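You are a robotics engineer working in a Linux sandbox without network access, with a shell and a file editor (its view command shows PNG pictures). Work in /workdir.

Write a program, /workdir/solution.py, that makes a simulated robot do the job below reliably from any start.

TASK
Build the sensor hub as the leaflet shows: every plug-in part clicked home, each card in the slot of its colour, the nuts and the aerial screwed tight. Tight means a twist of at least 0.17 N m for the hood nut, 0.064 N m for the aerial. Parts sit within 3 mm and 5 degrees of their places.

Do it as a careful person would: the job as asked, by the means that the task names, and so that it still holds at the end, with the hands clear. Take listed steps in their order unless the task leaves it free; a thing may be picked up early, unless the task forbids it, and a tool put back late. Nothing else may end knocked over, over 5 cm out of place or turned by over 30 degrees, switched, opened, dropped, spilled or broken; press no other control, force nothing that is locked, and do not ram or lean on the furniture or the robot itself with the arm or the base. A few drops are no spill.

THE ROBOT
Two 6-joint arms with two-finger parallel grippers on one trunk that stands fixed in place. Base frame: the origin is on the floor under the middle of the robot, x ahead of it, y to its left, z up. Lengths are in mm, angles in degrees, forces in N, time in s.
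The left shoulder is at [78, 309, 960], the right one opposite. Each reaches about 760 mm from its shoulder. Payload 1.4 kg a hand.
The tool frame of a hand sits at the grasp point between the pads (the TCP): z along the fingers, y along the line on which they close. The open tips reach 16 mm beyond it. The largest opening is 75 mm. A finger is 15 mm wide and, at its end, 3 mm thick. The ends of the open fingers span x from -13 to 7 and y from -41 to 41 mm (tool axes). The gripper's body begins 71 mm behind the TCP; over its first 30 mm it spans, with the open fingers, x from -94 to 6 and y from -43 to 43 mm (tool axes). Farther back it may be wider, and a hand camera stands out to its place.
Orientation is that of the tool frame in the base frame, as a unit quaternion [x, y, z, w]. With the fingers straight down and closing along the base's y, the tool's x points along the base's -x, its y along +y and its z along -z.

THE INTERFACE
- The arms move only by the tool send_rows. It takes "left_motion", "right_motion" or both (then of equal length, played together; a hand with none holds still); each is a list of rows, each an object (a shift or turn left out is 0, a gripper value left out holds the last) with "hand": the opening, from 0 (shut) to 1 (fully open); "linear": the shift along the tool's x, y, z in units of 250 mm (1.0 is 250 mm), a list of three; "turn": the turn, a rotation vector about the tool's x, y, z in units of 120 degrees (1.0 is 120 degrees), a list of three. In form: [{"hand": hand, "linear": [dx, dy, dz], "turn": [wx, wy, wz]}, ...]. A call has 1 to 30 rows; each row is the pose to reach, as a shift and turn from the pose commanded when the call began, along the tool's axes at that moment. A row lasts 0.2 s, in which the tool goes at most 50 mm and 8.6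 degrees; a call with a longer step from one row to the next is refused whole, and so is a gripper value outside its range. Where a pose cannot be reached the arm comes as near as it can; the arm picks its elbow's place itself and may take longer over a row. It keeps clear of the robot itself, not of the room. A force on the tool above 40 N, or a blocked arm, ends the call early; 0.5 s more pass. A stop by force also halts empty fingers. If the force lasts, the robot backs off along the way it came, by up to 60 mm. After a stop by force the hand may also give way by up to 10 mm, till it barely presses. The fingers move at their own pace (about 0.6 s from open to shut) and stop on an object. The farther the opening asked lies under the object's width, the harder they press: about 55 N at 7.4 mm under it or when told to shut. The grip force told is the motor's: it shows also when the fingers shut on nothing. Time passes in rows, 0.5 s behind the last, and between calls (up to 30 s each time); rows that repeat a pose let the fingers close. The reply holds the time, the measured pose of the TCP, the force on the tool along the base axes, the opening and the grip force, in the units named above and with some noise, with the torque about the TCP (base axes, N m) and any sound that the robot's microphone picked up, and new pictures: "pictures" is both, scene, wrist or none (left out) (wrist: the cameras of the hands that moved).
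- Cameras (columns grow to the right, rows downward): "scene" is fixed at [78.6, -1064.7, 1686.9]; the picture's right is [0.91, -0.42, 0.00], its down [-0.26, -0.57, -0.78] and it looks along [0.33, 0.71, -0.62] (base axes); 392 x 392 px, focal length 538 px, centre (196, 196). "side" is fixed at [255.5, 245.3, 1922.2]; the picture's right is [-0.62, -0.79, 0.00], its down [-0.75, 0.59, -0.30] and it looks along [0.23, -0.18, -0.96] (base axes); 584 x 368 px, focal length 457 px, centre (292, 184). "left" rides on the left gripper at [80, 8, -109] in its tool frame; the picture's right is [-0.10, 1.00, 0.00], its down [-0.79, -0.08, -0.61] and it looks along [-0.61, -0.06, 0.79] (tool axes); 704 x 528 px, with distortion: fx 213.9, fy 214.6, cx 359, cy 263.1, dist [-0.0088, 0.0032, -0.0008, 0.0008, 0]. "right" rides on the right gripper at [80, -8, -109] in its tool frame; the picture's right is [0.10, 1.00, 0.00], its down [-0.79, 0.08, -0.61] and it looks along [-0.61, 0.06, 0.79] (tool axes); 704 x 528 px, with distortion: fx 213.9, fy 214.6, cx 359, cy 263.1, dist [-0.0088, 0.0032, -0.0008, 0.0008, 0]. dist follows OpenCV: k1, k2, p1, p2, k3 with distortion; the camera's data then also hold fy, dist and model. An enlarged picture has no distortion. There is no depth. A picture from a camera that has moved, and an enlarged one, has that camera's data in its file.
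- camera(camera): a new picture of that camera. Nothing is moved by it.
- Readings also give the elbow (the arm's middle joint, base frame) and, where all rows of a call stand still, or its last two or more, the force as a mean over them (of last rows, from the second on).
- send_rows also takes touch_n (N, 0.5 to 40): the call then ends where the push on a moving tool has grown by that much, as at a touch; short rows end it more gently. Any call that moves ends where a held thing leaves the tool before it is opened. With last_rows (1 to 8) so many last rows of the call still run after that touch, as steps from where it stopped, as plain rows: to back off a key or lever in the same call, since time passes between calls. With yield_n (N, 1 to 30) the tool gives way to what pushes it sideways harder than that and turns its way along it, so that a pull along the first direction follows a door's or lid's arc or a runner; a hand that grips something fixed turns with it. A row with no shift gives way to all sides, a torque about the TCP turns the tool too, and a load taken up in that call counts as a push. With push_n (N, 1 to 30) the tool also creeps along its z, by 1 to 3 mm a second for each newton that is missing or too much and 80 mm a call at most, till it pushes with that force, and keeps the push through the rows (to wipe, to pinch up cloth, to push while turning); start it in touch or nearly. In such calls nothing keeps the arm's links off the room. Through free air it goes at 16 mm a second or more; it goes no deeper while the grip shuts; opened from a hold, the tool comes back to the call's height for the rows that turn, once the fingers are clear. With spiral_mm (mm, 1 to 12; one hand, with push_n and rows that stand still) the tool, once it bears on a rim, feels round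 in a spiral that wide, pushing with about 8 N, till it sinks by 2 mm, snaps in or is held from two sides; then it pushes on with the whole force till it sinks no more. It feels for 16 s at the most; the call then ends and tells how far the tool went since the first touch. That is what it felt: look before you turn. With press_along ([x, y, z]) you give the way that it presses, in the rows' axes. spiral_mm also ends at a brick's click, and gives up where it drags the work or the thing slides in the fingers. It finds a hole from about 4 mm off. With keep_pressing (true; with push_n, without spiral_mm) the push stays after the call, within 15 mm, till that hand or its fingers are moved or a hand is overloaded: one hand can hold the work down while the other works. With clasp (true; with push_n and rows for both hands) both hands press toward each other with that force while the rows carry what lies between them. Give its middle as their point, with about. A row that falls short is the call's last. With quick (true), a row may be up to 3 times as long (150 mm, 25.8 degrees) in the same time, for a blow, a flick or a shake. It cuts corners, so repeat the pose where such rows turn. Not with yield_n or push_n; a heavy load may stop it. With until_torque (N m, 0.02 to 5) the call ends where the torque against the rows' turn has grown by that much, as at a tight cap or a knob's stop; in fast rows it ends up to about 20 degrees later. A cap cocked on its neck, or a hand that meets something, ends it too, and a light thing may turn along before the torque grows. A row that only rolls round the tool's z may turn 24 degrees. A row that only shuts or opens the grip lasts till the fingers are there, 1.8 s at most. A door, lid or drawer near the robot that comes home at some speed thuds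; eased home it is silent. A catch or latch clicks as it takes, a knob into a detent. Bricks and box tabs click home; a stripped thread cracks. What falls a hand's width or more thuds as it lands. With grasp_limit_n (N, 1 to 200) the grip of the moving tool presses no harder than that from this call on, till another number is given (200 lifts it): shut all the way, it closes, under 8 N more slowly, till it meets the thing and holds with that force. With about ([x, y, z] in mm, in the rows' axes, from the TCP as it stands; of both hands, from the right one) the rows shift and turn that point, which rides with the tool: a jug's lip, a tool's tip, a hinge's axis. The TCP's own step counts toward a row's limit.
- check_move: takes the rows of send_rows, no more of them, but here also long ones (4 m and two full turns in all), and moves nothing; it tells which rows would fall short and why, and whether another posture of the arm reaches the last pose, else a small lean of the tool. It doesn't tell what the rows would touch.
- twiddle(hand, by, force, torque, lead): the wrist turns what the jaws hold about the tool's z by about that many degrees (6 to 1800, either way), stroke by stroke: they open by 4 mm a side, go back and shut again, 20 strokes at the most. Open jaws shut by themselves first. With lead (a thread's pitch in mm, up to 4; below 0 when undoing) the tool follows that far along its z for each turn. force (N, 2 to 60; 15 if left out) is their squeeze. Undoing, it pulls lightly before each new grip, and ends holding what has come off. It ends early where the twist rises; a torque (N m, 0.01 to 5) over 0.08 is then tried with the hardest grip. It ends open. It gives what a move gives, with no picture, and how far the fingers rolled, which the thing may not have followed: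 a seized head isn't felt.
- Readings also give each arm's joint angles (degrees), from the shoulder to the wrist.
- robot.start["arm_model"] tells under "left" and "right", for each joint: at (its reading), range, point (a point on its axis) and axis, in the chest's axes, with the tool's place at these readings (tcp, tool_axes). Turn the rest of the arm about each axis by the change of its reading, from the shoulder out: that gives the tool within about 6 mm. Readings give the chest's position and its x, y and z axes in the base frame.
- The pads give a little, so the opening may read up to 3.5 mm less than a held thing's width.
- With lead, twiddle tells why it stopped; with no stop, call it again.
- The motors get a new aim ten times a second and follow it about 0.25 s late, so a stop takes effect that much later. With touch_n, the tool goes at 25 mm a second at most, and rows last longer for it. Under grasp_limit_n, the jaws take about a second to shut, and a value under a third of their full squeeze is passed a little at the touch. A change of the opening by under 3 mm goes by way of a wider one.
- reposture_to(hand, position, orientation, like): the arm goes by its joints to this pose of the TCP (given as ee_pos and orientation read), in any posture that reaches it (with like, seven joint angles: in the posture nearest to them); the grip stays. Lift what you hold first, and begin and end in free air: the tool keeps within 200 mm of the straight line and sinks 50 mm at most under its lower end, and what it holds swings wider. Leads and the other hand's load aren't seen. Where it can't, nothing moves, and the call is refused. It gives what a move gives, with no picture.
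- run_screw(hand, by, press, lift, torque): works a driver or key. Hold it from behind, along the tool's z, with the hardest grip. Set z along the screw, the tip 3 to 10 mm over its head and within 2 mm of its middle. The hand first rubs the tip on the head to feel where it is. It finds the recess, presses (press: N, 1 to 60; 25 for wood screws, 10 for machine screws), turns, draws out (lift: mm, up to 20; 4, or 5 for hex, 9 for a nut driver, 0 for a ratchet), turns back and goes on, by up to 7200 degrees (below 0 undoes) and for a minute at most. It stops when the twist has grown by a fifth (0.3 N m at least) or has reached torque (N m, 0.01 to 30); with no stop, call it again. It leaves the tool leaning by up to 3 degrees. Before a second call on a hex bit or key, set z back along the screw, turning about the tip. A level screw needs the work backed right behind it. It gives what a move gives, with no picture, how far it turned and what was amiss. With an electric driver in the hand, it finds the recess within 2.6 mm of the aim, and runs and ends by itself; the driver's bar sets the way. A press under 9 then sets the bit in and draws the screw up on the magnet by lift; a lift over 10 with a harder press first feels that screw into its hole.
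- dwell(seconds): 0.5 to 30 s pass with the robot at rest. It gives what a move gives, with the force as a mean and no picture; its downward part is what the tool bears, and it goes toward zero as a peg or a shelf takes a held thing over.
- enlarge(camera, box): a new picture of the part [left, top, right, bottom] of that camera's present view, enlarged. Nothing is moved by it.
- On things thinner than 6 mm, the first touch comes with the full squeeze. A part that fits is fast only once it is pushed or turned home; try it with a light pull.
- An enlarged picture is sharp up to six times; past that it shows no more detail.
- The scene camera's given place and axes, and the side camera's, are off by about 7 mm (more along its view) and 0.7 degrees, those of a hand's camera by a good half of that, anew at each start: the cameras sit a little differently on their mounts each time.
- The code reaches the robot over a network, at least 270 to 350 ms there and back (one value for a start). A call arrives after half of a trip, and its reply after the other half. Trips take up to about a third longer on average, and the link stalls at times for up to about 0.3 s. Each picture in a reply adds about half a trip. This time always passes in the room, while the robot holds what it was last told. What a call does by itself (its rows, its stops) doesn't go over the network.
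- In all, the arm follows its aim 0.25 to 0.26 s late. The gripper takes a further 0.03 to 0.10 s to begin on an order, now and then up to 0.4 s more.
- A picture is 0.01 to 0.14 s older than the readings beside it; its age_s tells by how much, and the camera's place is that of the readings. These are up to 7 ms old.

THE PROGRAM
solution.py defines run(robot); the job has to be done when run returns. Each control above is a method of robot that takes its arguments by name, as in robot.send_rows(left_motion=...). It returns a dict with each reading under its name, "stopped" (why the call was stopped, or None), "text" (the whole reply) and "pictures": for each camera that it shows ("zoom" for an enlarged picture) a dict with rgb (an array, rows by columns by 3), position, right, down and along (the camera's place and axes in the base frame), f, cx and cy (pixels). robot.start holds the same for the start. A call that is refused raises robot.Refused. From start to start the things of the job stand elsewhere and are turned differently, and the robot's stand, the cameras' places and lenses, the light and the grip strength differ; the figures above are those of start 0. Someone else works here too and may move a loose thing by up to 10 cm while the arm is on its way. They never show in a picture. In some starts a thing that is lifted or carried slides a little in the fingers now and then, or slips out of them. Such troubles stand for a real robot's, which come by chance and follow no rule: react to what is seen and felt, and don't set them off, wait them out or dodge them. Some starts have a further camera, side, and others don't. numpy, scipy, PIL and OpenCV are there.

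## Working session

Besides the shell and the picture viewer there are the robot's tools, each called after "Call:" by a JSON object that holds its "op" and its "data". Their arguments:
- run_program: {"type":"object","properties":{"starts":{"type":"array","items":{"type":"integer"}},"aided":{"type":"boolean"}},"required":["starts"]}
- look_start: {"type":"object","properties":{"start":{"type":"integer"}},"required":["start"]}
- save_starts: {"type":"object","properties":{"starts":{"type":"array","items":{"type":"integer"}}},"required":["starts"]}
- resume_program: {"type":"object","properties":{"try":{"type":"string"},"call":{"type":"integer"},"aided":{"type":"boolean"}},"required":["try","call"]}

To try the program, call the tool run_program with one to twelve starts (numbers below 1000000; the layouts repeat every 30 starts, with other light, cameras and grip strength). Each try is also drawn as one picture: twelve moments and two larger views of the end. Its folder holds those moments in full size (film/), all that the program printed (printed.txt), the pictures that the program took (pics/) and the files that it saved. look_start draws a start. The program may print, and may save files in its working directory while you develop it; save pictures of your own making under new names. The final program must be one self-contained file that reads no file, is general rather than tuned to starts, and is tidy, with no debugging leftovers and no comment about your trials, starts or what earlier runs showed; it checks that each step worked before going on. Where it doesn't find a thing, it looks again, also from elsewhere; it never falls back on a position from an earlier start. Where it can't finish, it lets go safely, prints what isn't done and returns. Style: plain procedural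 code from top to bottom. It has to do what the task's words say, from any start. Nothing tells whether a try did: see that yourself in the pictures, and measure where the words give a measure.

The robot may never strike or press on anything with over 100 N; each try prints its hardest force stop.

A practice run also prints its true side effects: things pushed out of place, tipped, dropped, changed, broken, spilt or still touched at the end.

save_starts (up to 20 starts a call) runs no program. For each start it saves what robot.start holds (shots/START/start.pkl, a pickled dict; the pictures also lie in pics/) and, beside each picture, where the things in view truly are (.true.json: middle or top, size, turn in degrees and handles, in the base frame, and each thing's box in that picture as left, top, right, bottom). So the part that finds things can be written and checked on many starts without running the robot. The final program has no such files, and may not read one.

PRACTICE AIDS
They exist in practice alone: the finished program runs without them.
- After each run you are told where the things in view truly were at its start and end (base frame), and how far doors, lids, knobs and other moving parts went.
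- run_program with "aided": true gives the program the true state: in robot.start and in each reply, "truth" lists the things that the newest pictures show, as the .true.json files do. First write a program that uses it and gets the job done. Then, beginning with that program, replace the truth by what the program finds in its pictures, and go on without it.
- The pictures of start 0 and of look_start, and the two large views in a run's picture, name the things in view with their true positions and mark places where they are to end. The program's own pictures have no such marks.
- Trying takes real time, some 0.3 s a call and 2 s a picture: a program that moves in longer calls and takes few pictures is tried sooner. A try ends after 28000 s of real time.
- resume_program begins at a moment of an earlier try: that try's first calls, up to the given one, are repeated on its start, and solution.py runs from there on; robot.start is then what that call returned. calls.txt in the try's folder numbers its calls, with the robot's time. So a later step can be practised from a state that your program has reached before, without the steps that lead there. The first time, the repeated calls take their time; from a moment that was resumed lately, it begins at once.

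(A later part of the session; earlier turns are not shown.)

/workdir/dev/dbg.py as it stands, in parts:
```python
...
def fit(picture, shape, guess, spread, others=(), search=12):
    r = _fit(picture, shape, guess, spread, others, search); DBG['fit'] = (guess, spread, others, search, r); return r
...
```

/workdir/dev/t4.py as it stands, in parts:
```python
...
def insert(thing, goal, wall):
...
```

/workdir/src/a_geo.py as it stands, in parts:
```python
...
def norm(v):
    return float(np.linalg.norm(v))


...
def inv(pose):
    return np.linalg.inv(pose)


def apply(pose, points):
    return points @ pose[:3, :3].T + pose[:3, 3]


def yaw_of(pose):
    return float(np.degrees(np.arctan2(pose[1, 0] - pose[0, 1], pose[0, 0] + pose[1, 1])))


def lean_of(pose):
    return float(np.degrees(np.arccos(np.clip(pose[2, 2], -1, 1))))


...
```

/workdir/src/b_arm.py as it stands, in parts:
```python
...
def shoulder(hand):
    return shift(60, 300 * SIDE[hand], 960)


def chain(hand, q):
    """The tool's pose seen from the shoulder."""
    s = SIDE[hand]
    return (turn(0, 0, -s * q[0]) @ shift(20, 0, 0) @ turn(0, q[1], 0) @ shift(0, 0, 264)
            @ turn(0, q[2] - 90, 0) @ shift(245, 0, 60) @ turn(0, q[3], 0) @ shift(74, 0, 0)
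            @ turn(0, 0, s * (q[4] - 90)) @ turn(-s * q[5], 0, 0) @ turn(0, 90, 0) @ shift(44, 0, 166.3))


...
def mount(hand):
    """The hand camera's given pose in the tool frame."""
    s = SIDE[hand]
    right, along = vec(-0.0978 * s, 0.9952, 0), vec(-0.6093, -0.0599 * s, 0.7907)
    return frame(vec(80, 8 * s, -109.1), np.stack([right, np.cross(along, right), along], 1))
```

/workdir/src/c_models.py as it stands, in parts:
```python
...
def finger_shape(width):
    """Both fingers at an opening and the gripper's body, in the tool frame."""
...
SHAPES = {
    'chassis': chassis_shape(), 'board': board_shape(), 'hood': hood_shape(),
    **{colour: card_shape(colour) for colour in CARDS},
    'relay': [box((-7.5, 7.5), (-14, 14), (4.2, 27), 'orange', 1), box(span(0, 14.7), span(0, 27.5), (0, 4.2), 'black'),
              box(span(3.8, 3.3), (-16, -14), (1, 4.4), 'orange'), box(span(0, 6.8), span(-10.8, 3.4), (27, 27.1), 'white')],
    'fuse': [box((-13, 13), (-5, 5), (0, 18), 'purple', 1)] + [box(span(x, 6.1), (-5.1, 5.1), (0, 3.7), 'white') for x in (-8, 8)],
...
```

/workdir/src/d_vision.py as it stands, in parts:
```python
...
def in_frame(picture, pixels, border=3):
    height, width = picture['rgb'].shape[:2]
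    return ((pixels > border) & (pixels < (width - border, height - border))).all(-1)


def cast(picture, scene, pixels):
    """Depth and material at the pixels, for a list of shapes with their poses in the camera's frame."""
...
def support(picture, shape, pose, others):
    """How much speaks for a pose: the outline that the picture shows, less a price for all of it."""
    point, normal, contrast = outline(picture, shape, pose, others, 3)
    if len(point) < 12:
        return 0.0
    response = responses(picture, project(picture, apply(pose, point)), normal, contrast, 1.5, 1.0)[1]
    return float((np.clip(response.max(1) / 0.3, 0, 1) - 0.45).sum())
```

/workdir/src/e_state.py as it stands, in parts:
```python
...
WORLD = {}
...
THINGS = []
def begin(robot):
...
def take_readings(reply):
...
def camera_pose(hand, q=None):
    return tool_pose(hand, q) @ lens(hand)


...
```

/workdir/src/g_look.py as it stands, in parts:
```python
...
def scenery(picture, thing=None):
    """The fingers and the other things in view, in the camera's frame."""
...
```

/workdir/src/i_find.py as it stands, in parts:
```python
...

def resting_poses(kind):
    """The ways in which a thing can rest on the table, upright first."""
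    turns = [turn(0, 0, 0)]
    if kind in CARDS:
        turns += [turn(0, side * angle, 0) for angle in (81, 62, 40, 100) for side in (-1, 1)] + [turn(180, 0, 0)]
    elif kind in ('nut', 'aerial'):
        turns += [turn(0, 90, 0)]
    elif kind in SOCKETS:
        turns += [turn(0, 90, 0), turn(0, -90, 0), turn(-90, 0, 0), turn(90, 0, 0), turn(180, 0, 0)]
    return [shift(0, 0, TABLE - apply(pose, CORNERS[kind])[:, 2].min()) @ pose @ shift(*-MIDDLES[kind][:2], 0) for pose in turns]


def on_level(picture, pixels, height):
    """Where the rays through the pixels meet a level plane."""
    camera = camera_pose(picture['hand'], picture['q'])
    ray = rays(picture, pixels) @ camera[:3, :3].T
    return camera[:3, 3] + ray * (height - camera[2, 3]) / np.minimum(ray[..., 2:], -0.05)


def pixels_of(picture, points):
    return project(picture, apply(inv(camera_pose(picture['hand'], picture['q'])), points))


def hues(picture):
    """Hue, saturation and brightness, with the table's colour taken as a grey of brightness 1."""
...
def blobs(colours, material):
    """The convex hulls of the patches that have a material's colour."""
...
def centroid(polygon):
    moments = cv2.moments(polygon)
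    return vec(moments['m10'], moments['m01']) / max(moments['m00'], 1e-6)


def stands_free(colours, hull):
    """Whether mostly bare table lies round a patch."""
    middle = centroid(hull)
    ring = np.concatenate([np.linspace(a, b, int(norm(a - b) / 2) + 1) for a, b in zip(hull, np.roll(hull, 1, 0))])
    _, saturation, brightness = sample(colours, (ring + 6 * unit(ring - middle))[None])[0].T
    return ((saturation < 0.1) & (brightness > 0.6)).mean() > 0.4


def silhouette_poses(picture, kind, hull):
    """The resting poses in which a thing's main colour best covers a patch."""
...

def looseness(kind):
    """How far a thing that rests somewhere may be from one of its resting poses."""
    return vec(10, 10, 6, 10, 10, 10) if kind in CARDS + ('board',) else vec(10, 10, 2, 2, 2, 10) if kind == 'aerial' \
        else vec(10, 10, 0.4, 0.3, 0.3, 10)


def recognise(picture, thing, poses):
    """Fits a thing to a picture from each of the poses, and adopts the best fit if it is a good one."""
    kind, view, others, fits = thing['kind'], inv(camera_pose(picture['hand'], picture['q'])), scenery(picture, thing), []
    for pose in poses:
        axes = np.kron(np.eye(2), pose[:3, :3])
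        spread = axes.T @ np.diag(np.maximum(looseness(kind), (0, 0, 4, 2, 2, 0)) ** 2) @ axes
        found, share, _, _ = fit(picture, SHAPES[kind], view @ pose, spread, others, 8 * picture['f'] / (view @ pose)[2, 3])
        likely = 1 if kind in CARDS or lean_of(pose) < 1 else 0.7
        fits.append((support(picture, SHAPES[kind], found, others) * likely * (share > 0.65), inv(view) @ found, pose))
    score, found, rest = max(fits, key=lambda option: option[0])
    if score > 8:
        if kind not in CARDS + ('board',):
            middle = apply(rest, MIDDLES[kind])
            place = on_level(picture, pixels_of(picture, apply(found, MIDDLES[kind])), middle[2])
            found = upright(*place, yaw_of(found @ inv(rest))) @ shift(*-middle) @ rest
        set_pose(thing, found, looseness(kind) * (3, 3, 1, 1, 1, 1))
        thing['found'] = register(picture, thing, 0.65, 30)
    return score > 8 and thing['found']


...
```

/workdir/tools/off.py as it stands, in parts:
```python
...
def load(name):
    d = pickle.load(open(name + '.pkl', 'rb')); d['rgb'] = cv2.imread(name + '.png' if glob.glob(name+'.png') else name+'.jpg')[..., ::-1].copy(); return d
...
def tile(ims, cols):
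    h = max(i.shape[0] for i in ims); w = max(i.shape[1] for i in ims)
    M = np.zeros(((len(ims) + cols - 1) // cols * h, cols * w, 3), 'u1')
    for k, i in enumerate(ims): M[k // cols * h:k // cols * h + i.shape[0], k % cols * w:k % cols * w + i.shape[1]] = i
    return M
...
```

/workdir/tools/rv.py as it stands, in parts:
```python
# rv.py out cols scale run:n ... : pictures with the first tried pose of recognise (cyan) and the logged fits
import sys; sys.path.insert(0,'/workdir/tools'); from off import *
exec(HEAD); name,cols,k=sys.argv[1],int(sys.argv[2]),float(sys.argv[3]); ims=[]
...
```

View /workdir/v/a.png

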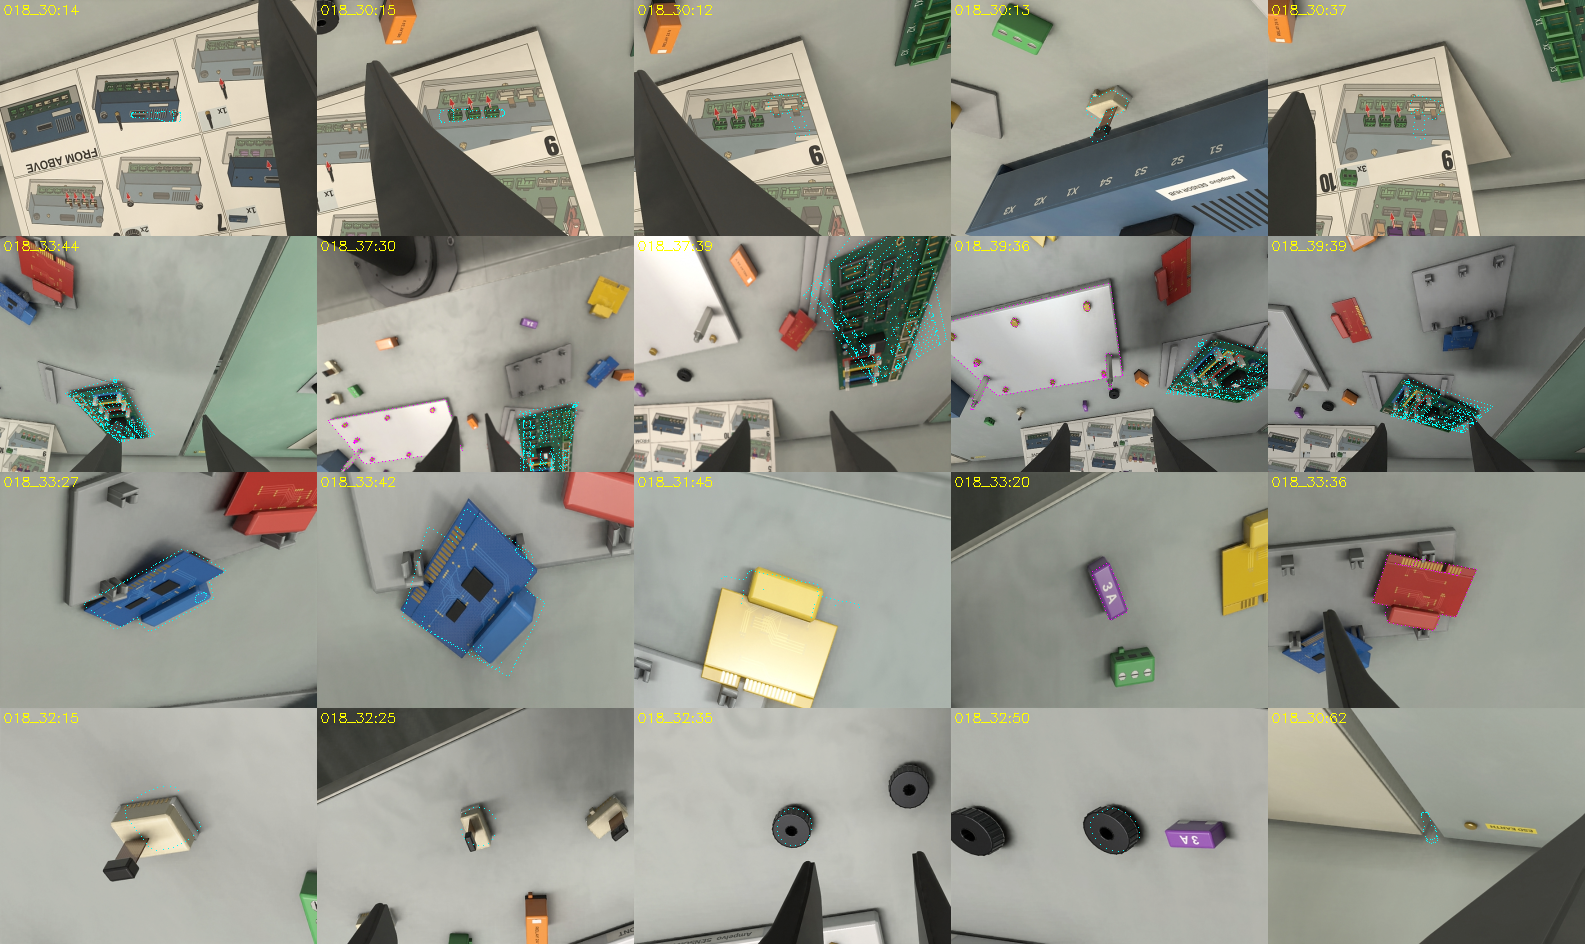

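```bash
cd /workdir && export OMP_NUM_THREADS=1 OPENBLAS_NUM_THREADS=1; cat > ana/rec1.py <<'E'
import sys,time; sys.path.insert(0,'/workdir/tools'); from off import *
exec(HEAD); G=globals(); exec(src('src/i_find.py').split('def resting_poses')[0]); exec('def looseness'+src('src/i_find.py').split('def looseness')[1].split('def recognise')[0])
for a in sys.argv[1:]:
    run,n=a.split(':'); d=load(f'/workdir/runs/{run.replace("_","_start")}/p{int(n):04d}')
    for r in d['recog']:
        view=inv(r['camera']); res=[]; kind=r['kind']; oth=[(finger_shape(d['width']),inv(mount(d['hand'])))]
        for pose in r['poses']:
            axes = np.kron(np.eye(2), pose[:3, :3]); spread = axes.T @ np.diag(np.maximum(looseness(kind), (0, 0, 4, 2, 2, 0)) ** 2) @ axes
            T,sh,_,_=fit(d,SHAPES[kind],view@pose,spread,oth,8*d['f']/(view@pose)[2,3]); res.append(f"{lean_of(pose):.0f}/{yaw_of(pose):.0f}:{support(d,SHAPES[kind],T,oth):.0f},{sh:.2f}")
        print(a,kind,r['ok'],' '.join(res))
E
python3 ana/rec1.py 018_30:13 018_33:44 018_37:30 018_37:39 018_39:36 018_39:39 018_33:27 018_33:42 018_33:20 018_33:36 018_32:35 018_32:50 018_33:9 018_33:13 018_33:21 018_33:19 018_33:6; grep -h "p35 \|p50 " runs/018_start32/log.txt; grep -h "see p.* r " runs/018_start33/log.txt | cut -c1-110
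python3 - <<'E'
import sys; sys.path.insert(0,'/workdir/tools'); from off import *
ims=[]
for s in (30,33,36):
  for f in sorted(glob.glob(f'/workdir/runs/018_start{s}/p*.pkl')):
    d=pickle.load(open(f,'rb'))
    if d['f']<365 and d['hand']=='right': ims.append((f,d))
print([f[-22:-4] for f,d in ims])
E
```

```text
018_30:13 flex False 0/-84:37,0.62 0/96:-10,0.38 90/96:-22,0.33 90/-84:1,0.38 90/96:-3,0.46 90/-84:-16,0.34 0/-156:-32,0.19 0/24:-20,0.30 180/0:-10,0.36 180/0:-12,0.35
018_33:44 board False 0/24:-74,0.32 0/-156:-222,0.18
018_37:30 board False 0/0:-270,0.12 0/180:-9,0.42
018_37:39 board False 0/36:-643,0.08 0/-144:-567,0.12 0/108:-667,0.08 0/-72:-615,0.10
018_39:36 board False 0/72:-231,0.21 0/-108:-232,0.20
018_39:39 board False 0/72:-191,0.24 0/-108:-289,0.15
018_33:27 blue False 0/12:59,0.48 0/-168:68,0.47 62/144:-22,0.30 62/-36:-22,0.30 81/144:-49,0.15 81/-36:-44,0.14 180/0:-49,0.26 180/0:-54,0.26 100/12:-7,0.43 100/-168:-15,0.38
018_33:42 blue False 81/-36:-93,0.13 81/144:-77,0.14 81/36:83,0.39 81/-144:59,0.30 62/36:-5,0.29 62/-144:-21,0.26 100/36:4,0.28 100/-144:42,0.33 81/-156:-111,0.17 81/24:-138,0.10
018_33:20 fuse True 0/0:29,0.98 0/180:29,0.98 90/0:58,1.00 90/180:58,1.00 90/180:58,1.00 90/0:58,1.00 180/0:29,0.98 180/0:29,0.98 90/24:-18,0.27 90/-156:-18,0.27
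018_33:36 red True 81/156:134,0.86 81/-24:131,0.83 62/-24:131,0.86 62/156:134,0.86 100/156:134,0.86 100/-24:132,0.84 40/-24:6,0.37 40/156:64,0.48 100/156:-16,0.39 100/-24:-17,0.39
018_32:35 nut False 0/0:7,0.46 90/-24:14,0.47 90/156:13,0.49
018_32:50 nut False 0/0:13,0.47 90/132:21,0.56 90/-48:20,0.54
018_33:9 flex True 0/108:59,0.78 0/-72:51,0.68 90/108:-10,0.38 90/-72:-4,0.44 90/-72:-9,0.34 90/108:-2,0.43 90/12:-32,0.22 90/-168:-37,0.19 90/12:-42,0.18 90/-168:-48,0.18
018_33:13 nut True 0/0:27,0.87 90/144:30,0.93 90/-36:29,0.85
018_33:21 terminal True 0/36:54,0.84 0/-144:70,0.91 0/84:54,0.83 0/-84:70,0.91 90/-144:30,0.51 180/0:3,0.39 90/-144:-2,0.36 90/36:-8,0.32 180/0:31,0.93 90/36:23,0.64
018_33:19 relay True 0/-60:81,0.97 0/120:57,0.83 180/0:-27,0.45 180/0:-28,0.45 90/108:16,0.57 90/120:22,0.57 90/-60:20,0.50 90/144:-13,0.29 90/-60:48,0.74 90/144:13,0.65
018_33:6 fuse True 0/96:56,0.88 0/-84:56,0.88 90/-84:36,0.67 90/96:36,0.68 90/96:26,0.63 90/-84:26,0.63 180/0:36,0.72 180/0:36,0.72 90/-108:-15,0.28 90/72:-15,0.28
[35]   recog p35 nut 3 no [434. 194. 740.] 0.1s
[50]   recog p50 nut 3 no [420. 273. 740.] 0.2s
[55]    see p55 r chassis NO sh 0.36 chi -1 srch 122 d [-44.3 -38.7  -6.3  -5.   -3.8   4. ] sd [1.  1.1 1.6 0
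[56]    see p56 r flex NO sh 0.60 chi -1 srch 200 d [ 9.   6.6 13.1  1.9  6.5  3.2] sd [3.1 1.9 5.  1.7 1.7 1.
[62]    see p62 r None NO sh 0.37 chi -1 srch 63 d [ 2.9 -0.3 -3.4 -3.3 -2.5  0.8] sd [0.5 0.3 0.6 0.4 0.3 0.5
[63]    see p63 r chassis ok sh 0.93 chi 7 srch 89 d [  9.8 -29.4  -7.1  -3.2  -2.6   5.2] sd [0.4 1.5 1.7 0.3
[64]    see p64 r flex ok sh 0.86 chi 1 srch 200 d [ 0.1  0.2  1.1 -1.2 -0.9 -0.1] sd [1.1 2.7 5.8 1.7 1.7 1.7
[70]    see p70 r None ok sh 0.86 chi 16 srch 83 d [  4.7  -1.  -10.2   0.1   0.6  -0.3] sd [0.6 0.2 0.7 0.4 0
[72]    see p72 r terminal ok sh 1.00 chi 0 srch 200 d [-3.1 -3.7 -6.8  0.8  0.6  0. ] sd [ 4.9  6.5 11.1  3.5
[73]    see p73 r flex ok sh 0.77 chi 1 srch 200 d [ 0.  -0.   0.7 -1.8 -0.  -0.1] sd [0.6 4.9 6.3 1.7 1.7 1.8
[74]    see p74 r flex ok sh 0.97 chi 0 srch 200 d [ 0.4 -0.2 -2.1  0.4 -0.1 -0. ] sd [1.  1.1 6.  1.6 1.6 1.7
[79]    see p79 r hood ok sh 0.93 chi 10 srch 40 d [-0.5 15.5 -7.8  0.5  0.8 -0.9] sd [1.1 1.1 1.3 0.3 0.2 0.2
['/018_start30/p0048', '/018_start30/p0054', '/018_start30/p0058', '/018_start30/p0061', '/018_start30/p0065', '/018_start30/p0067', '/018_start33/p0055', '/018_start33/p0063', '/018_start33/p0071', '/018_start33/p0076', '/018_start33/p0079', '/018_start33/p0082', '/018_start36/p0049', '/018_start36/p0054', '/018_start36/p0060', '/018_start36/p0063', '/018_start36/p0067', '/018_start36/p0069']
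```

```bash
cd /workdir && export OMP_NUM_THREADS=1 OPENBLAS_NUM_THREADS=1; python3 ana/rec1.py $(for s in 30 34 35; do grep "recog.*aerial" runs/018_start$s/log.txt | awk -v s=$s '{print "018_" s ":" substr($3,2)}'; done) | cut -c1-100 | grep " 0/0"; grep -h "see p" runs/018_start32/log.txt | cut -c1-95 | head -30; python3 - <<'E'
import sys; sys.path.insert(0,'/workdir/tools'); from off import *
ims=[]
for s,n,b in ((32,50,(230,200,640,360)),(33,42,(150,40,560,480))):
    d=load(f'/workdir/runs/018_start{s}/p{n:04d}'); ims.append(d['rgb'][b[1]:b[3],b[0]:b[2]])
for s in (32,35,36,37,39):
  for f in sorted(glob.glob(f'/workdir/runs/018_start{s}/p*.pkl')):
    d=pickle.load(open(f,'rb'))
    if any(r['ok'] and r['kind'] in('red','blue','yellow') for r in d.get('recog',[])) and len(ims)<12: ims.append(load(f[:-4])['rgb'][50:490,150:560])
out('a',cv2.resize(tile(ims,6),None,fx=.65,fy=.65,interpolation=cv2.INTER_AREA))
E
```

```text
[5]    see p5 l chassis ok sh 0.93 chi 3 srch 189 d [ -0.4  10.5 -16.3  -3.   -0.3   0.1] sd [0
[5]    see p5 l hood ok sh 0.81 chi 1 srch 101 d [ 0.4 -0.  -0.4 -0.   0.5 -0. ] sd [2.9 0.6 1.
[6]    see p6 l relay ok sh 0.91 chi 1 srch 200 d [-2.3  2.9 -3.4 -1.1  0.3 -0. ] sd [3.6 5.2 5
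[7]    see p7 l relay NO sh 0.63 chi -1 srch 200 d [ 0.1  0.9 -2.2 -0.8  0.8 -0. ] sd [1.  2.7 
[8]    see p8 l fuse ok sh 0.89 chi 0 srch 200 d [ 2.6  4.4 -4.4  0.4 -0.1  0.1] sd [5.1 8.6 8.
[9]    see p9 l terminal ok sh 0.95 chi 0 srch 200 d [ 1.9  1.6 -2.7 -0.2 -0.1  0. ] sd [6.4 5.
[10]    see p10 l terminal ok sh 0.91 chi 0 srch 200 d [-0.9  0.5 -1.6 -0.  -0.3  0. ] sd [5.4 
[18]    see p18 l None ok sh 0.78 chi 1 srch 62 d [-1.8 -1.8  0.1  0.1  0.1  0.1] sd [0.6 0.2 0
[19]    see p19 l chassis ok sh 0.92 chi 5 srch 30 d [10.5 -4.1 -4.  -0.8 -1.1  0.1] sd [0.3 1.
[20]    see p20 l relay ok sh 0.97 chi 1 srch 200 d [ 0.   1.4 -2.4 -1.5 -0.2  0. ] sd [0.7 4.9
[21]    see p21 l terminal ok sh 1.00 chi 0 srch 200 d [-2.1 -1.8 -3.5  0.1  0.3  0. ] sd [ 6.4
[22]    see p22 l flex ok sh 0.73 chi 9 srch 200 d [ 12.3  -3.9 -10.5  -1.4  -2.2   0.9] sd [6.
[23]    see p23 l flex ok sh 0.79 chi 1 srch 200 d [ 0.1 -0.5  1.6  0.7 -1.4  0.1] sd [1.3 2.8 
[27]    see p27 l nut NO sh 0.41 chi -1 srch 200 d [-17.5  -1.4 -12.9 -18.2   1.8   1.3] sd [9.
[29]    see p29 l None ok sh 0.89 chi 17 srch 26 d [ 2.1  0.3 -3.1 -0.4  0.3 -0.3] sd [0.7 0.2 
[30]    see p30 l board ok sh 0.83 chi 0 srch 99 d [-0.3  0.7 -0.7 -0.   0.1  0.1] sd [1.1 2.7 
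[31]    see p31 l relay ok sh 0.92 chi 1 srch 200 d [ 0.3  4.6 -5.8 -1.6  0.3  0. ] sd [0.8 5.9
[32]    see p32 l fuse ok sh 0.85 chi 0 srch 200 d [-0.3  1.2 -2.5  0.8  0.4 -0.1] sd [ 1.   4.
[37]    see p37 l blue ok sh 0.72 chi 0 srch 200 d [-0.1 -0.1 -0.1  0.  -0.   0. ] sd [2.6 2.3 
[38]    see p38 l yellow ok sh 0.74 chi 0 srch 200 d [-0. -0. -0. -0.  0.  0.] sd [3.3 1.8 1.9 
[39]    see p39 l red ok sh 0.78 chi 0 srch 200 d [ 0.1  0.   0.1 -0.   0.   0. ] sd [3.3 0.4 3
[41]    see p41 l chassis ok sh 0.95 chi 4 srch 20 d [-1.  -0.7  2.7 -0.4  0.   0.3] sd [1.  1.
[41]    see p41 l board ok sh 0.88 chi 5 srch 22 d [-1.3  0.2  4.6  0.6 -0.  -0.6] sd [0.7 1.4 
[45]    see p45 l board ok sh 0.88 chi 1 srch 15 d [ 1.8 -1.6  0.8 -0.1 -0.1 -0.3] sd [0.4 1.5 
[49]    see p49 l board ok sh 0.83 chi 2 srch 12 d [-0.2 -1.9 -1.6 -0.   0.2  0. ] sd [0.4 2.2 
[53]    see p53 r chassis ok sh 0.79 chi 22 srch 110 d [-17.4  -2.7  27.2   4.9   2.9  -1.3] sd
[53]    see p53 r board ok sh 0.69 chi 7 srch 14 d [-2.3  1.8  0.9 -0.5  0.2  0.2] sd [3.5 2.3 
[55]    see p55 r None ok sh 0.50 chi 18 srch 60 d [ 7.9  0.9 -7.2  0.7  0.6  0.5] sd [0.6 0.2 
[57]    see p57 r flex ok sh 0.88 chi 2 srch 200 d [-0.1 -0.3  2.1  0.9 -1.9  0. ] sd [1.9 1.5 
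[58]    see p58 r flex ok sh 0.84 chi 2 srch 200 d [-0.1  2.4  5.5 -1.7 -0.3 -0. ] sd [0.5 2.8 
```

View /workdir/v/a.png

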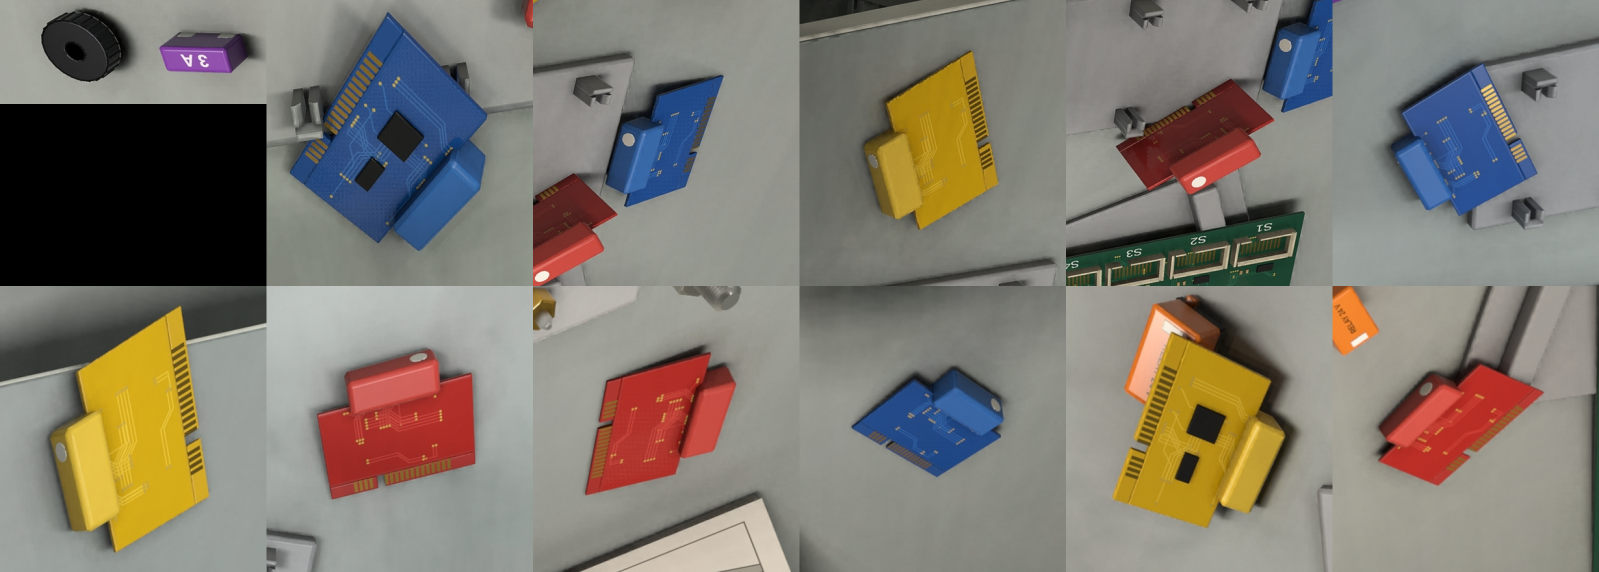

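```bash
cd /workdir && export OMP_NUM_THREADS=1 OPENBLAS_NUM_THREADS=1; cat > ana/replay.py <<'E'
import sys,time; sys.path.insert(0,'/workdir/tools'); from off import *
exec(src(*sorted(f[9:] for f in glob.glob('/workdir/src/[a-i]_*.py')))); G=globals()
def start_replay(run):
    global PICS
    rob=type('R',(),{})(); rob.start={}; begin(rob); PICS=[load(f[:-4]) for f in sorted(glob.glob(f'/workdir/runs/{run}/p[0-9]*.pkl'))]
def goto(d):
    global CUR
    CUR=d
    for h,(q,w) in d['arms'].items():
        take_readings({h+'_ee_pos':apply(shoulder(h),chain(h,q)[:3,3]),h+'_joint angles':np.insert(q,2,0),h+'_grip_width':w})
def enlarged(hand,c): return CUR
ZOOMS=[0]
def snap(hand,p,m=0):
    ZOOMS[0]+=1
    same=[d for d in PICS if d['hand']==hand and np.abs(d['q']-CUR['q']).max()<.5 and in_frame(d,pixels_of(d,np.atleast_2d(p))).all()]
    return max(same,key=lambda d:d['f']) if same else CUR
def wides(): return [d for d in PICS if abs(d['f']-361)<6 and abs(d['cy']-444)<8]
E
cat > ana/aer.py <<'E'
exec(open('/workdir/ana/replay.py').read())
ims=[]
for run in ('018_start34','018_start35','018_start30'):
    start_replay(run); w,a,t,_=pickle.load(open(f'/workdir/runs/{run}/ck_end.pkl','rb')); WORLD.update(w); THINGS[:]=t
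    for d in wides():
        goto(d); col=hues(d)
        for hull in blobs(col,'black'):
            p=on_level(d,centroid(hull),775); a=cv2.contourArea(hull)*(apply(inv(camera_pose(d['hand'],d['q'])),p)[2]/d['f'])**2
            if 340<p[0]<520 and -480<p[1]<-280 and 150<a<900:
                print(run,d['n'],p.round(),round(a),stands_free(col,hull),len(silhouette_poses(d,'aerial',hull)), cast(d,scenery(d),centroid(hull)[None])[0])
                c=centroid(hull).astype(int); im=d['rgb'].copy(); cv2.polylines(im,[hull.astype('i4')],True,(255,0,255))
                ims.append(cv2.resize(np.pad(im,((60,60),(60,60),(0,0)))[c[1]:c[1]+120,c[0]:c[0]+120],None,fx=2,fy=2))
out('a',tile(ims[:12],6))
# scale of the small parts
R={}
for f in sorted(glob.glob('/workdir/runs/018_*/p[0-9]*.pkl')):
    d=pickle.load(open(f,'rb'))
    for x in d['fits']:
        if x['ok'] and x['kind'] in ('relay','fuse','flex','terminal','nut') and d['n']>14 and d['f']>600:
            p=load(f[:-4]); T,sh,_,_=fit(p,SHAPES[x['kind']],x['pose'],np.diag([900,900,900,.3,.3,9.]),(),6); T,sh,_,_=fit(p,SHAPES[x['kind']],T,np.diag([900,900,900,.3,.3,9.]),(),6)
            R.setdefault(x['kind'],[]).append(norm(x['guess'][:3,3])/norm(T[:3,3]))
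for k,v in R.items(): print(k,len(v),np.round(np.percentile(v,[10,50,90]),3))
E
python3 ana/aer.py
```

```text
018_start34 14 [ 393. -473.  775.] 218 True 0 [inf]
018_start34 14 [ 418. -361.  775.] 281 True 0 [496.77]
018_start34 51 [ 417. -388.  775.] 153 True 0 [346.86]
018_start35 50 [ 373. -303.  775.] 334 True 0 [inf]
018_start35 53 [ 376. -311.  775.] 450 True 2 [inf]
018_start35 53 [ 377. -380.  775.] 248 True 0 [322.17]
018_start35 63 [ 379. -306.  775.] 587 False 3 [inf]
nut 15 [1.06 1.08 1.14]
relay 25 [0.98 0.99 1.  ]
fuse 13 [0.98 0.98 0.99]
flex 31 [0.94 1.   1.03]
terminal 19 [0.98 0.99 1.  ]
```

View /workdir/v/a.png

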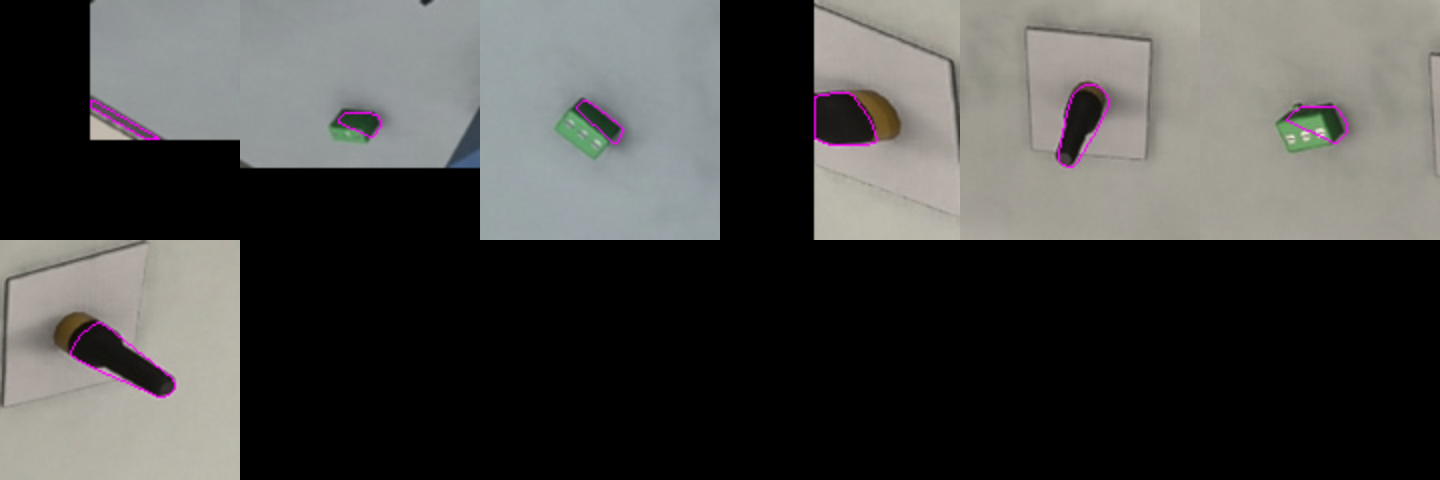

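```bash
cd /workdir && ls && wc -l src/*.py dev/*.py && cat m.sh && cat src/a_geo.py src/b_arm.py
```

```text
__pycache__
ana
b.sh
dev
m.sh
pics
runs
shots
solution.py
src
start0
tools
v
   87 src/a_geo.py
   51 src/b_arm.py
  149 src/c_models.py
  172 src/d_vision.py
  137 src/e_state.py
  118 src/f_move.py
   63 src/g_look.py
  127 src/h_plan.py
  216 src/i_find.py
  155 dev/d_vision_old.py
   61 dev/dbg.py
   30 dev/e1.py
   25 dev/e2.py
   18 dev/e3.py
   22 dev/e4.py
   38 dev/e5.py
   17 dev/e6.py
  129 dev/lib0.py
   62 dev/params.py
   33 dev/t1.py
   21 dev/t2.py
   22 dev/t3.py
   66 dev/t4.py
    4 dev/t5.py
 1823 total
#!/bin/bash
cd /workdir; cat src/[a-y]_*.py dev/dbg.py "$@" > solution.py; python3 -m py_compile solution.py; date
import itertools
import re

import cv2
import numpy as np
from scipy.ndimage import maximum_filter1d
from scipy.spatial import ConvexHull
from scipy.spatial.transform import Rotation

TABLE = 740.0
HANDS = ('left', 'right')
SIDE = {'left': 1, 'right': -1}
OTHER = {'left': 'right', 'right': 'left'}


# ---------------------------------------------------------------- poses

def vec(*values):
    return np.array(values, float)


def norm(v):
    return float(np.linalg.norm(v))


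def unit(v):
    return v / np.maximum(np.linalg.norm(v, axis=-1, keepdims=True), 1e-9)


def wrap(angle, period=360):
    return (angle + period / 2) % period - period / 2


def shift(x, y, z):
    pose = np.eye(4)
    pose[:3, 3] = x, y, z
    return pose


def turn(x, y, z):
    """The pose of a rotation vector in degrees."""
    pose = np.eye(4)
    pose[:3, :3] = cv2.Rodrigues(np.radians(vec(x, y, z)))[0]
    return pose


def frame(place, axes):
    pose = shift(*place)
    pose[:3, :3] = Rotation.from_matrix(axes).as_matrix()
    return pose


def rotvec(pose):
    return Rotation.from_matrix(pose[..., :3, :3]).as_rotvec(degrees=True)


def twist(pose):
    return np.concatenate([pose[..., :3, 3], rotvec(pose)], -1)


def from_twist(v):
    return shift(*v[:3]) @ turn(*v[3:])


def inv(pose):
    return np.linalg.inv(pose)


def apply(pose, points):
    return points @ pose[:3, :3].T + pose[:3, 3]


def yaw_of(pose):
    return float(np.degrees(np.arctan2(pose[1, 0] - pose[0, 1], pose[0, 0] + pose[1, 1])))


def lean_of(pose):
    return float(np.degrees(np.arccos(np.clip(pose[2, 2], -1, 1))))


def upright(x, y, z, yaw):
    return shift(x, y, z) @ turn(0, 0, yaw)


def pointing(yaw, tilt=0.0):
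    """Fingers down, leaning by tilt so that they point toward the heading yaw."""
    return turn(0, 0, yaw) @ turn(0, 180 - tilt, 0)


# ---------------------------------------------------------------- kinematics

LOWEST = vec(-148, -88, 20, -88, 2, -118)
HIGHEST = vec(173, 118, 175, 88, 178, 118)
STIFFNESS = vec(80, 80, 80, 20, 10, 10)
FRICTION = vec(0.33, 0.9, 0.5, 0.6, 0.55, 0.45)


def shoulder(hand):
    return shift(60, 300 * SIDE[hand], 960)


def chain(hand, q):
    """The tool's pose seen from the shoulder."""
    s = SIDE[hand]
    return (turn(0, 0, -s * q[0]) @ shift(20, 0, 0) @ turn(0, q[1], 0) @ shift(0, 0, 264)
            @ turn(0, q[2] - 90, 0) @ shift(245, 0, 60) @ turn(0, q[3], 0) @ shift(74, 0, 0)
            @ turn(0, 0, s * (q[4] - 90)) @ turn(-s * q[5], 0, 0) @ turn(0, 90, 0) @ shift(44, 0, 166.3))


def unchain(hand, pose):
    """The joint angles for tool poses seen from the shoulder. Out of reach, the elbow comes out straight."""
    x, y, z, place = (pose[..., :3, i] for i in range(4))
    wrist = place - 166.3 * z - 44 * x
    heading = np.arctan2(wrist[..., 1], wrist[..., 0])
    ahead = np.stack([np.cos(heading), np.sin(heading), 0 * heading], -1)
    aside = np.stack([-np.sin(heading), np.cos(heading), 0 * heading], -1)
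    swing = np.arcsin(np.clip((z * aside).sum(-1), -1, 1))
    pitch = np.arctan2(-z[..., 2], (z * ahead).sum(-1))
    roll = np.arctan2((x * aside).sum(-1), (y * aside).sum(-1))
    out = (wrist * ahead).sum(-1) - 20 - 74 * np.cos(pitch)
    up = wrist[..., 2] + 74 * np.sin(pitch)
    upper, fore = 264, np.hypot(245, 60)
    bend = np.arccos(np.clip((out ** 2 + up ** 2 - upper ** 2 - fore ** 2) / (2 * upper * fore), -1, 1))
    lift = np.arctan2(out, up) - np.arctan2(fore * np.sin(bend), upper + fore * np.cos(bend))
    elbow, s = bend + np.arctan2(60, 245), SIDE[hand]
    return np.degrees(np.stack([-s * heading, lift, elbow, pitch - lift - elbow + np.pi / 2,
                                s * swing + np.pi / 2, -s * roll], -1))


def leeway(q):
    return np.minimum(q - LOWEST, HIGHEST - q).min(-1)


def mount(hand):
    """The hand camera's given pose in the tool frame."""
    s = SIDE[hand]
    right, along = vec(-0.0978 * s, 0.9952, 0), vec(-0.6093, -0.0599 * s, 0.7907)
    return frame(vec(80, 8 * s, -109.1), np.stack([right, np.cross(along, right), along], 1))
```

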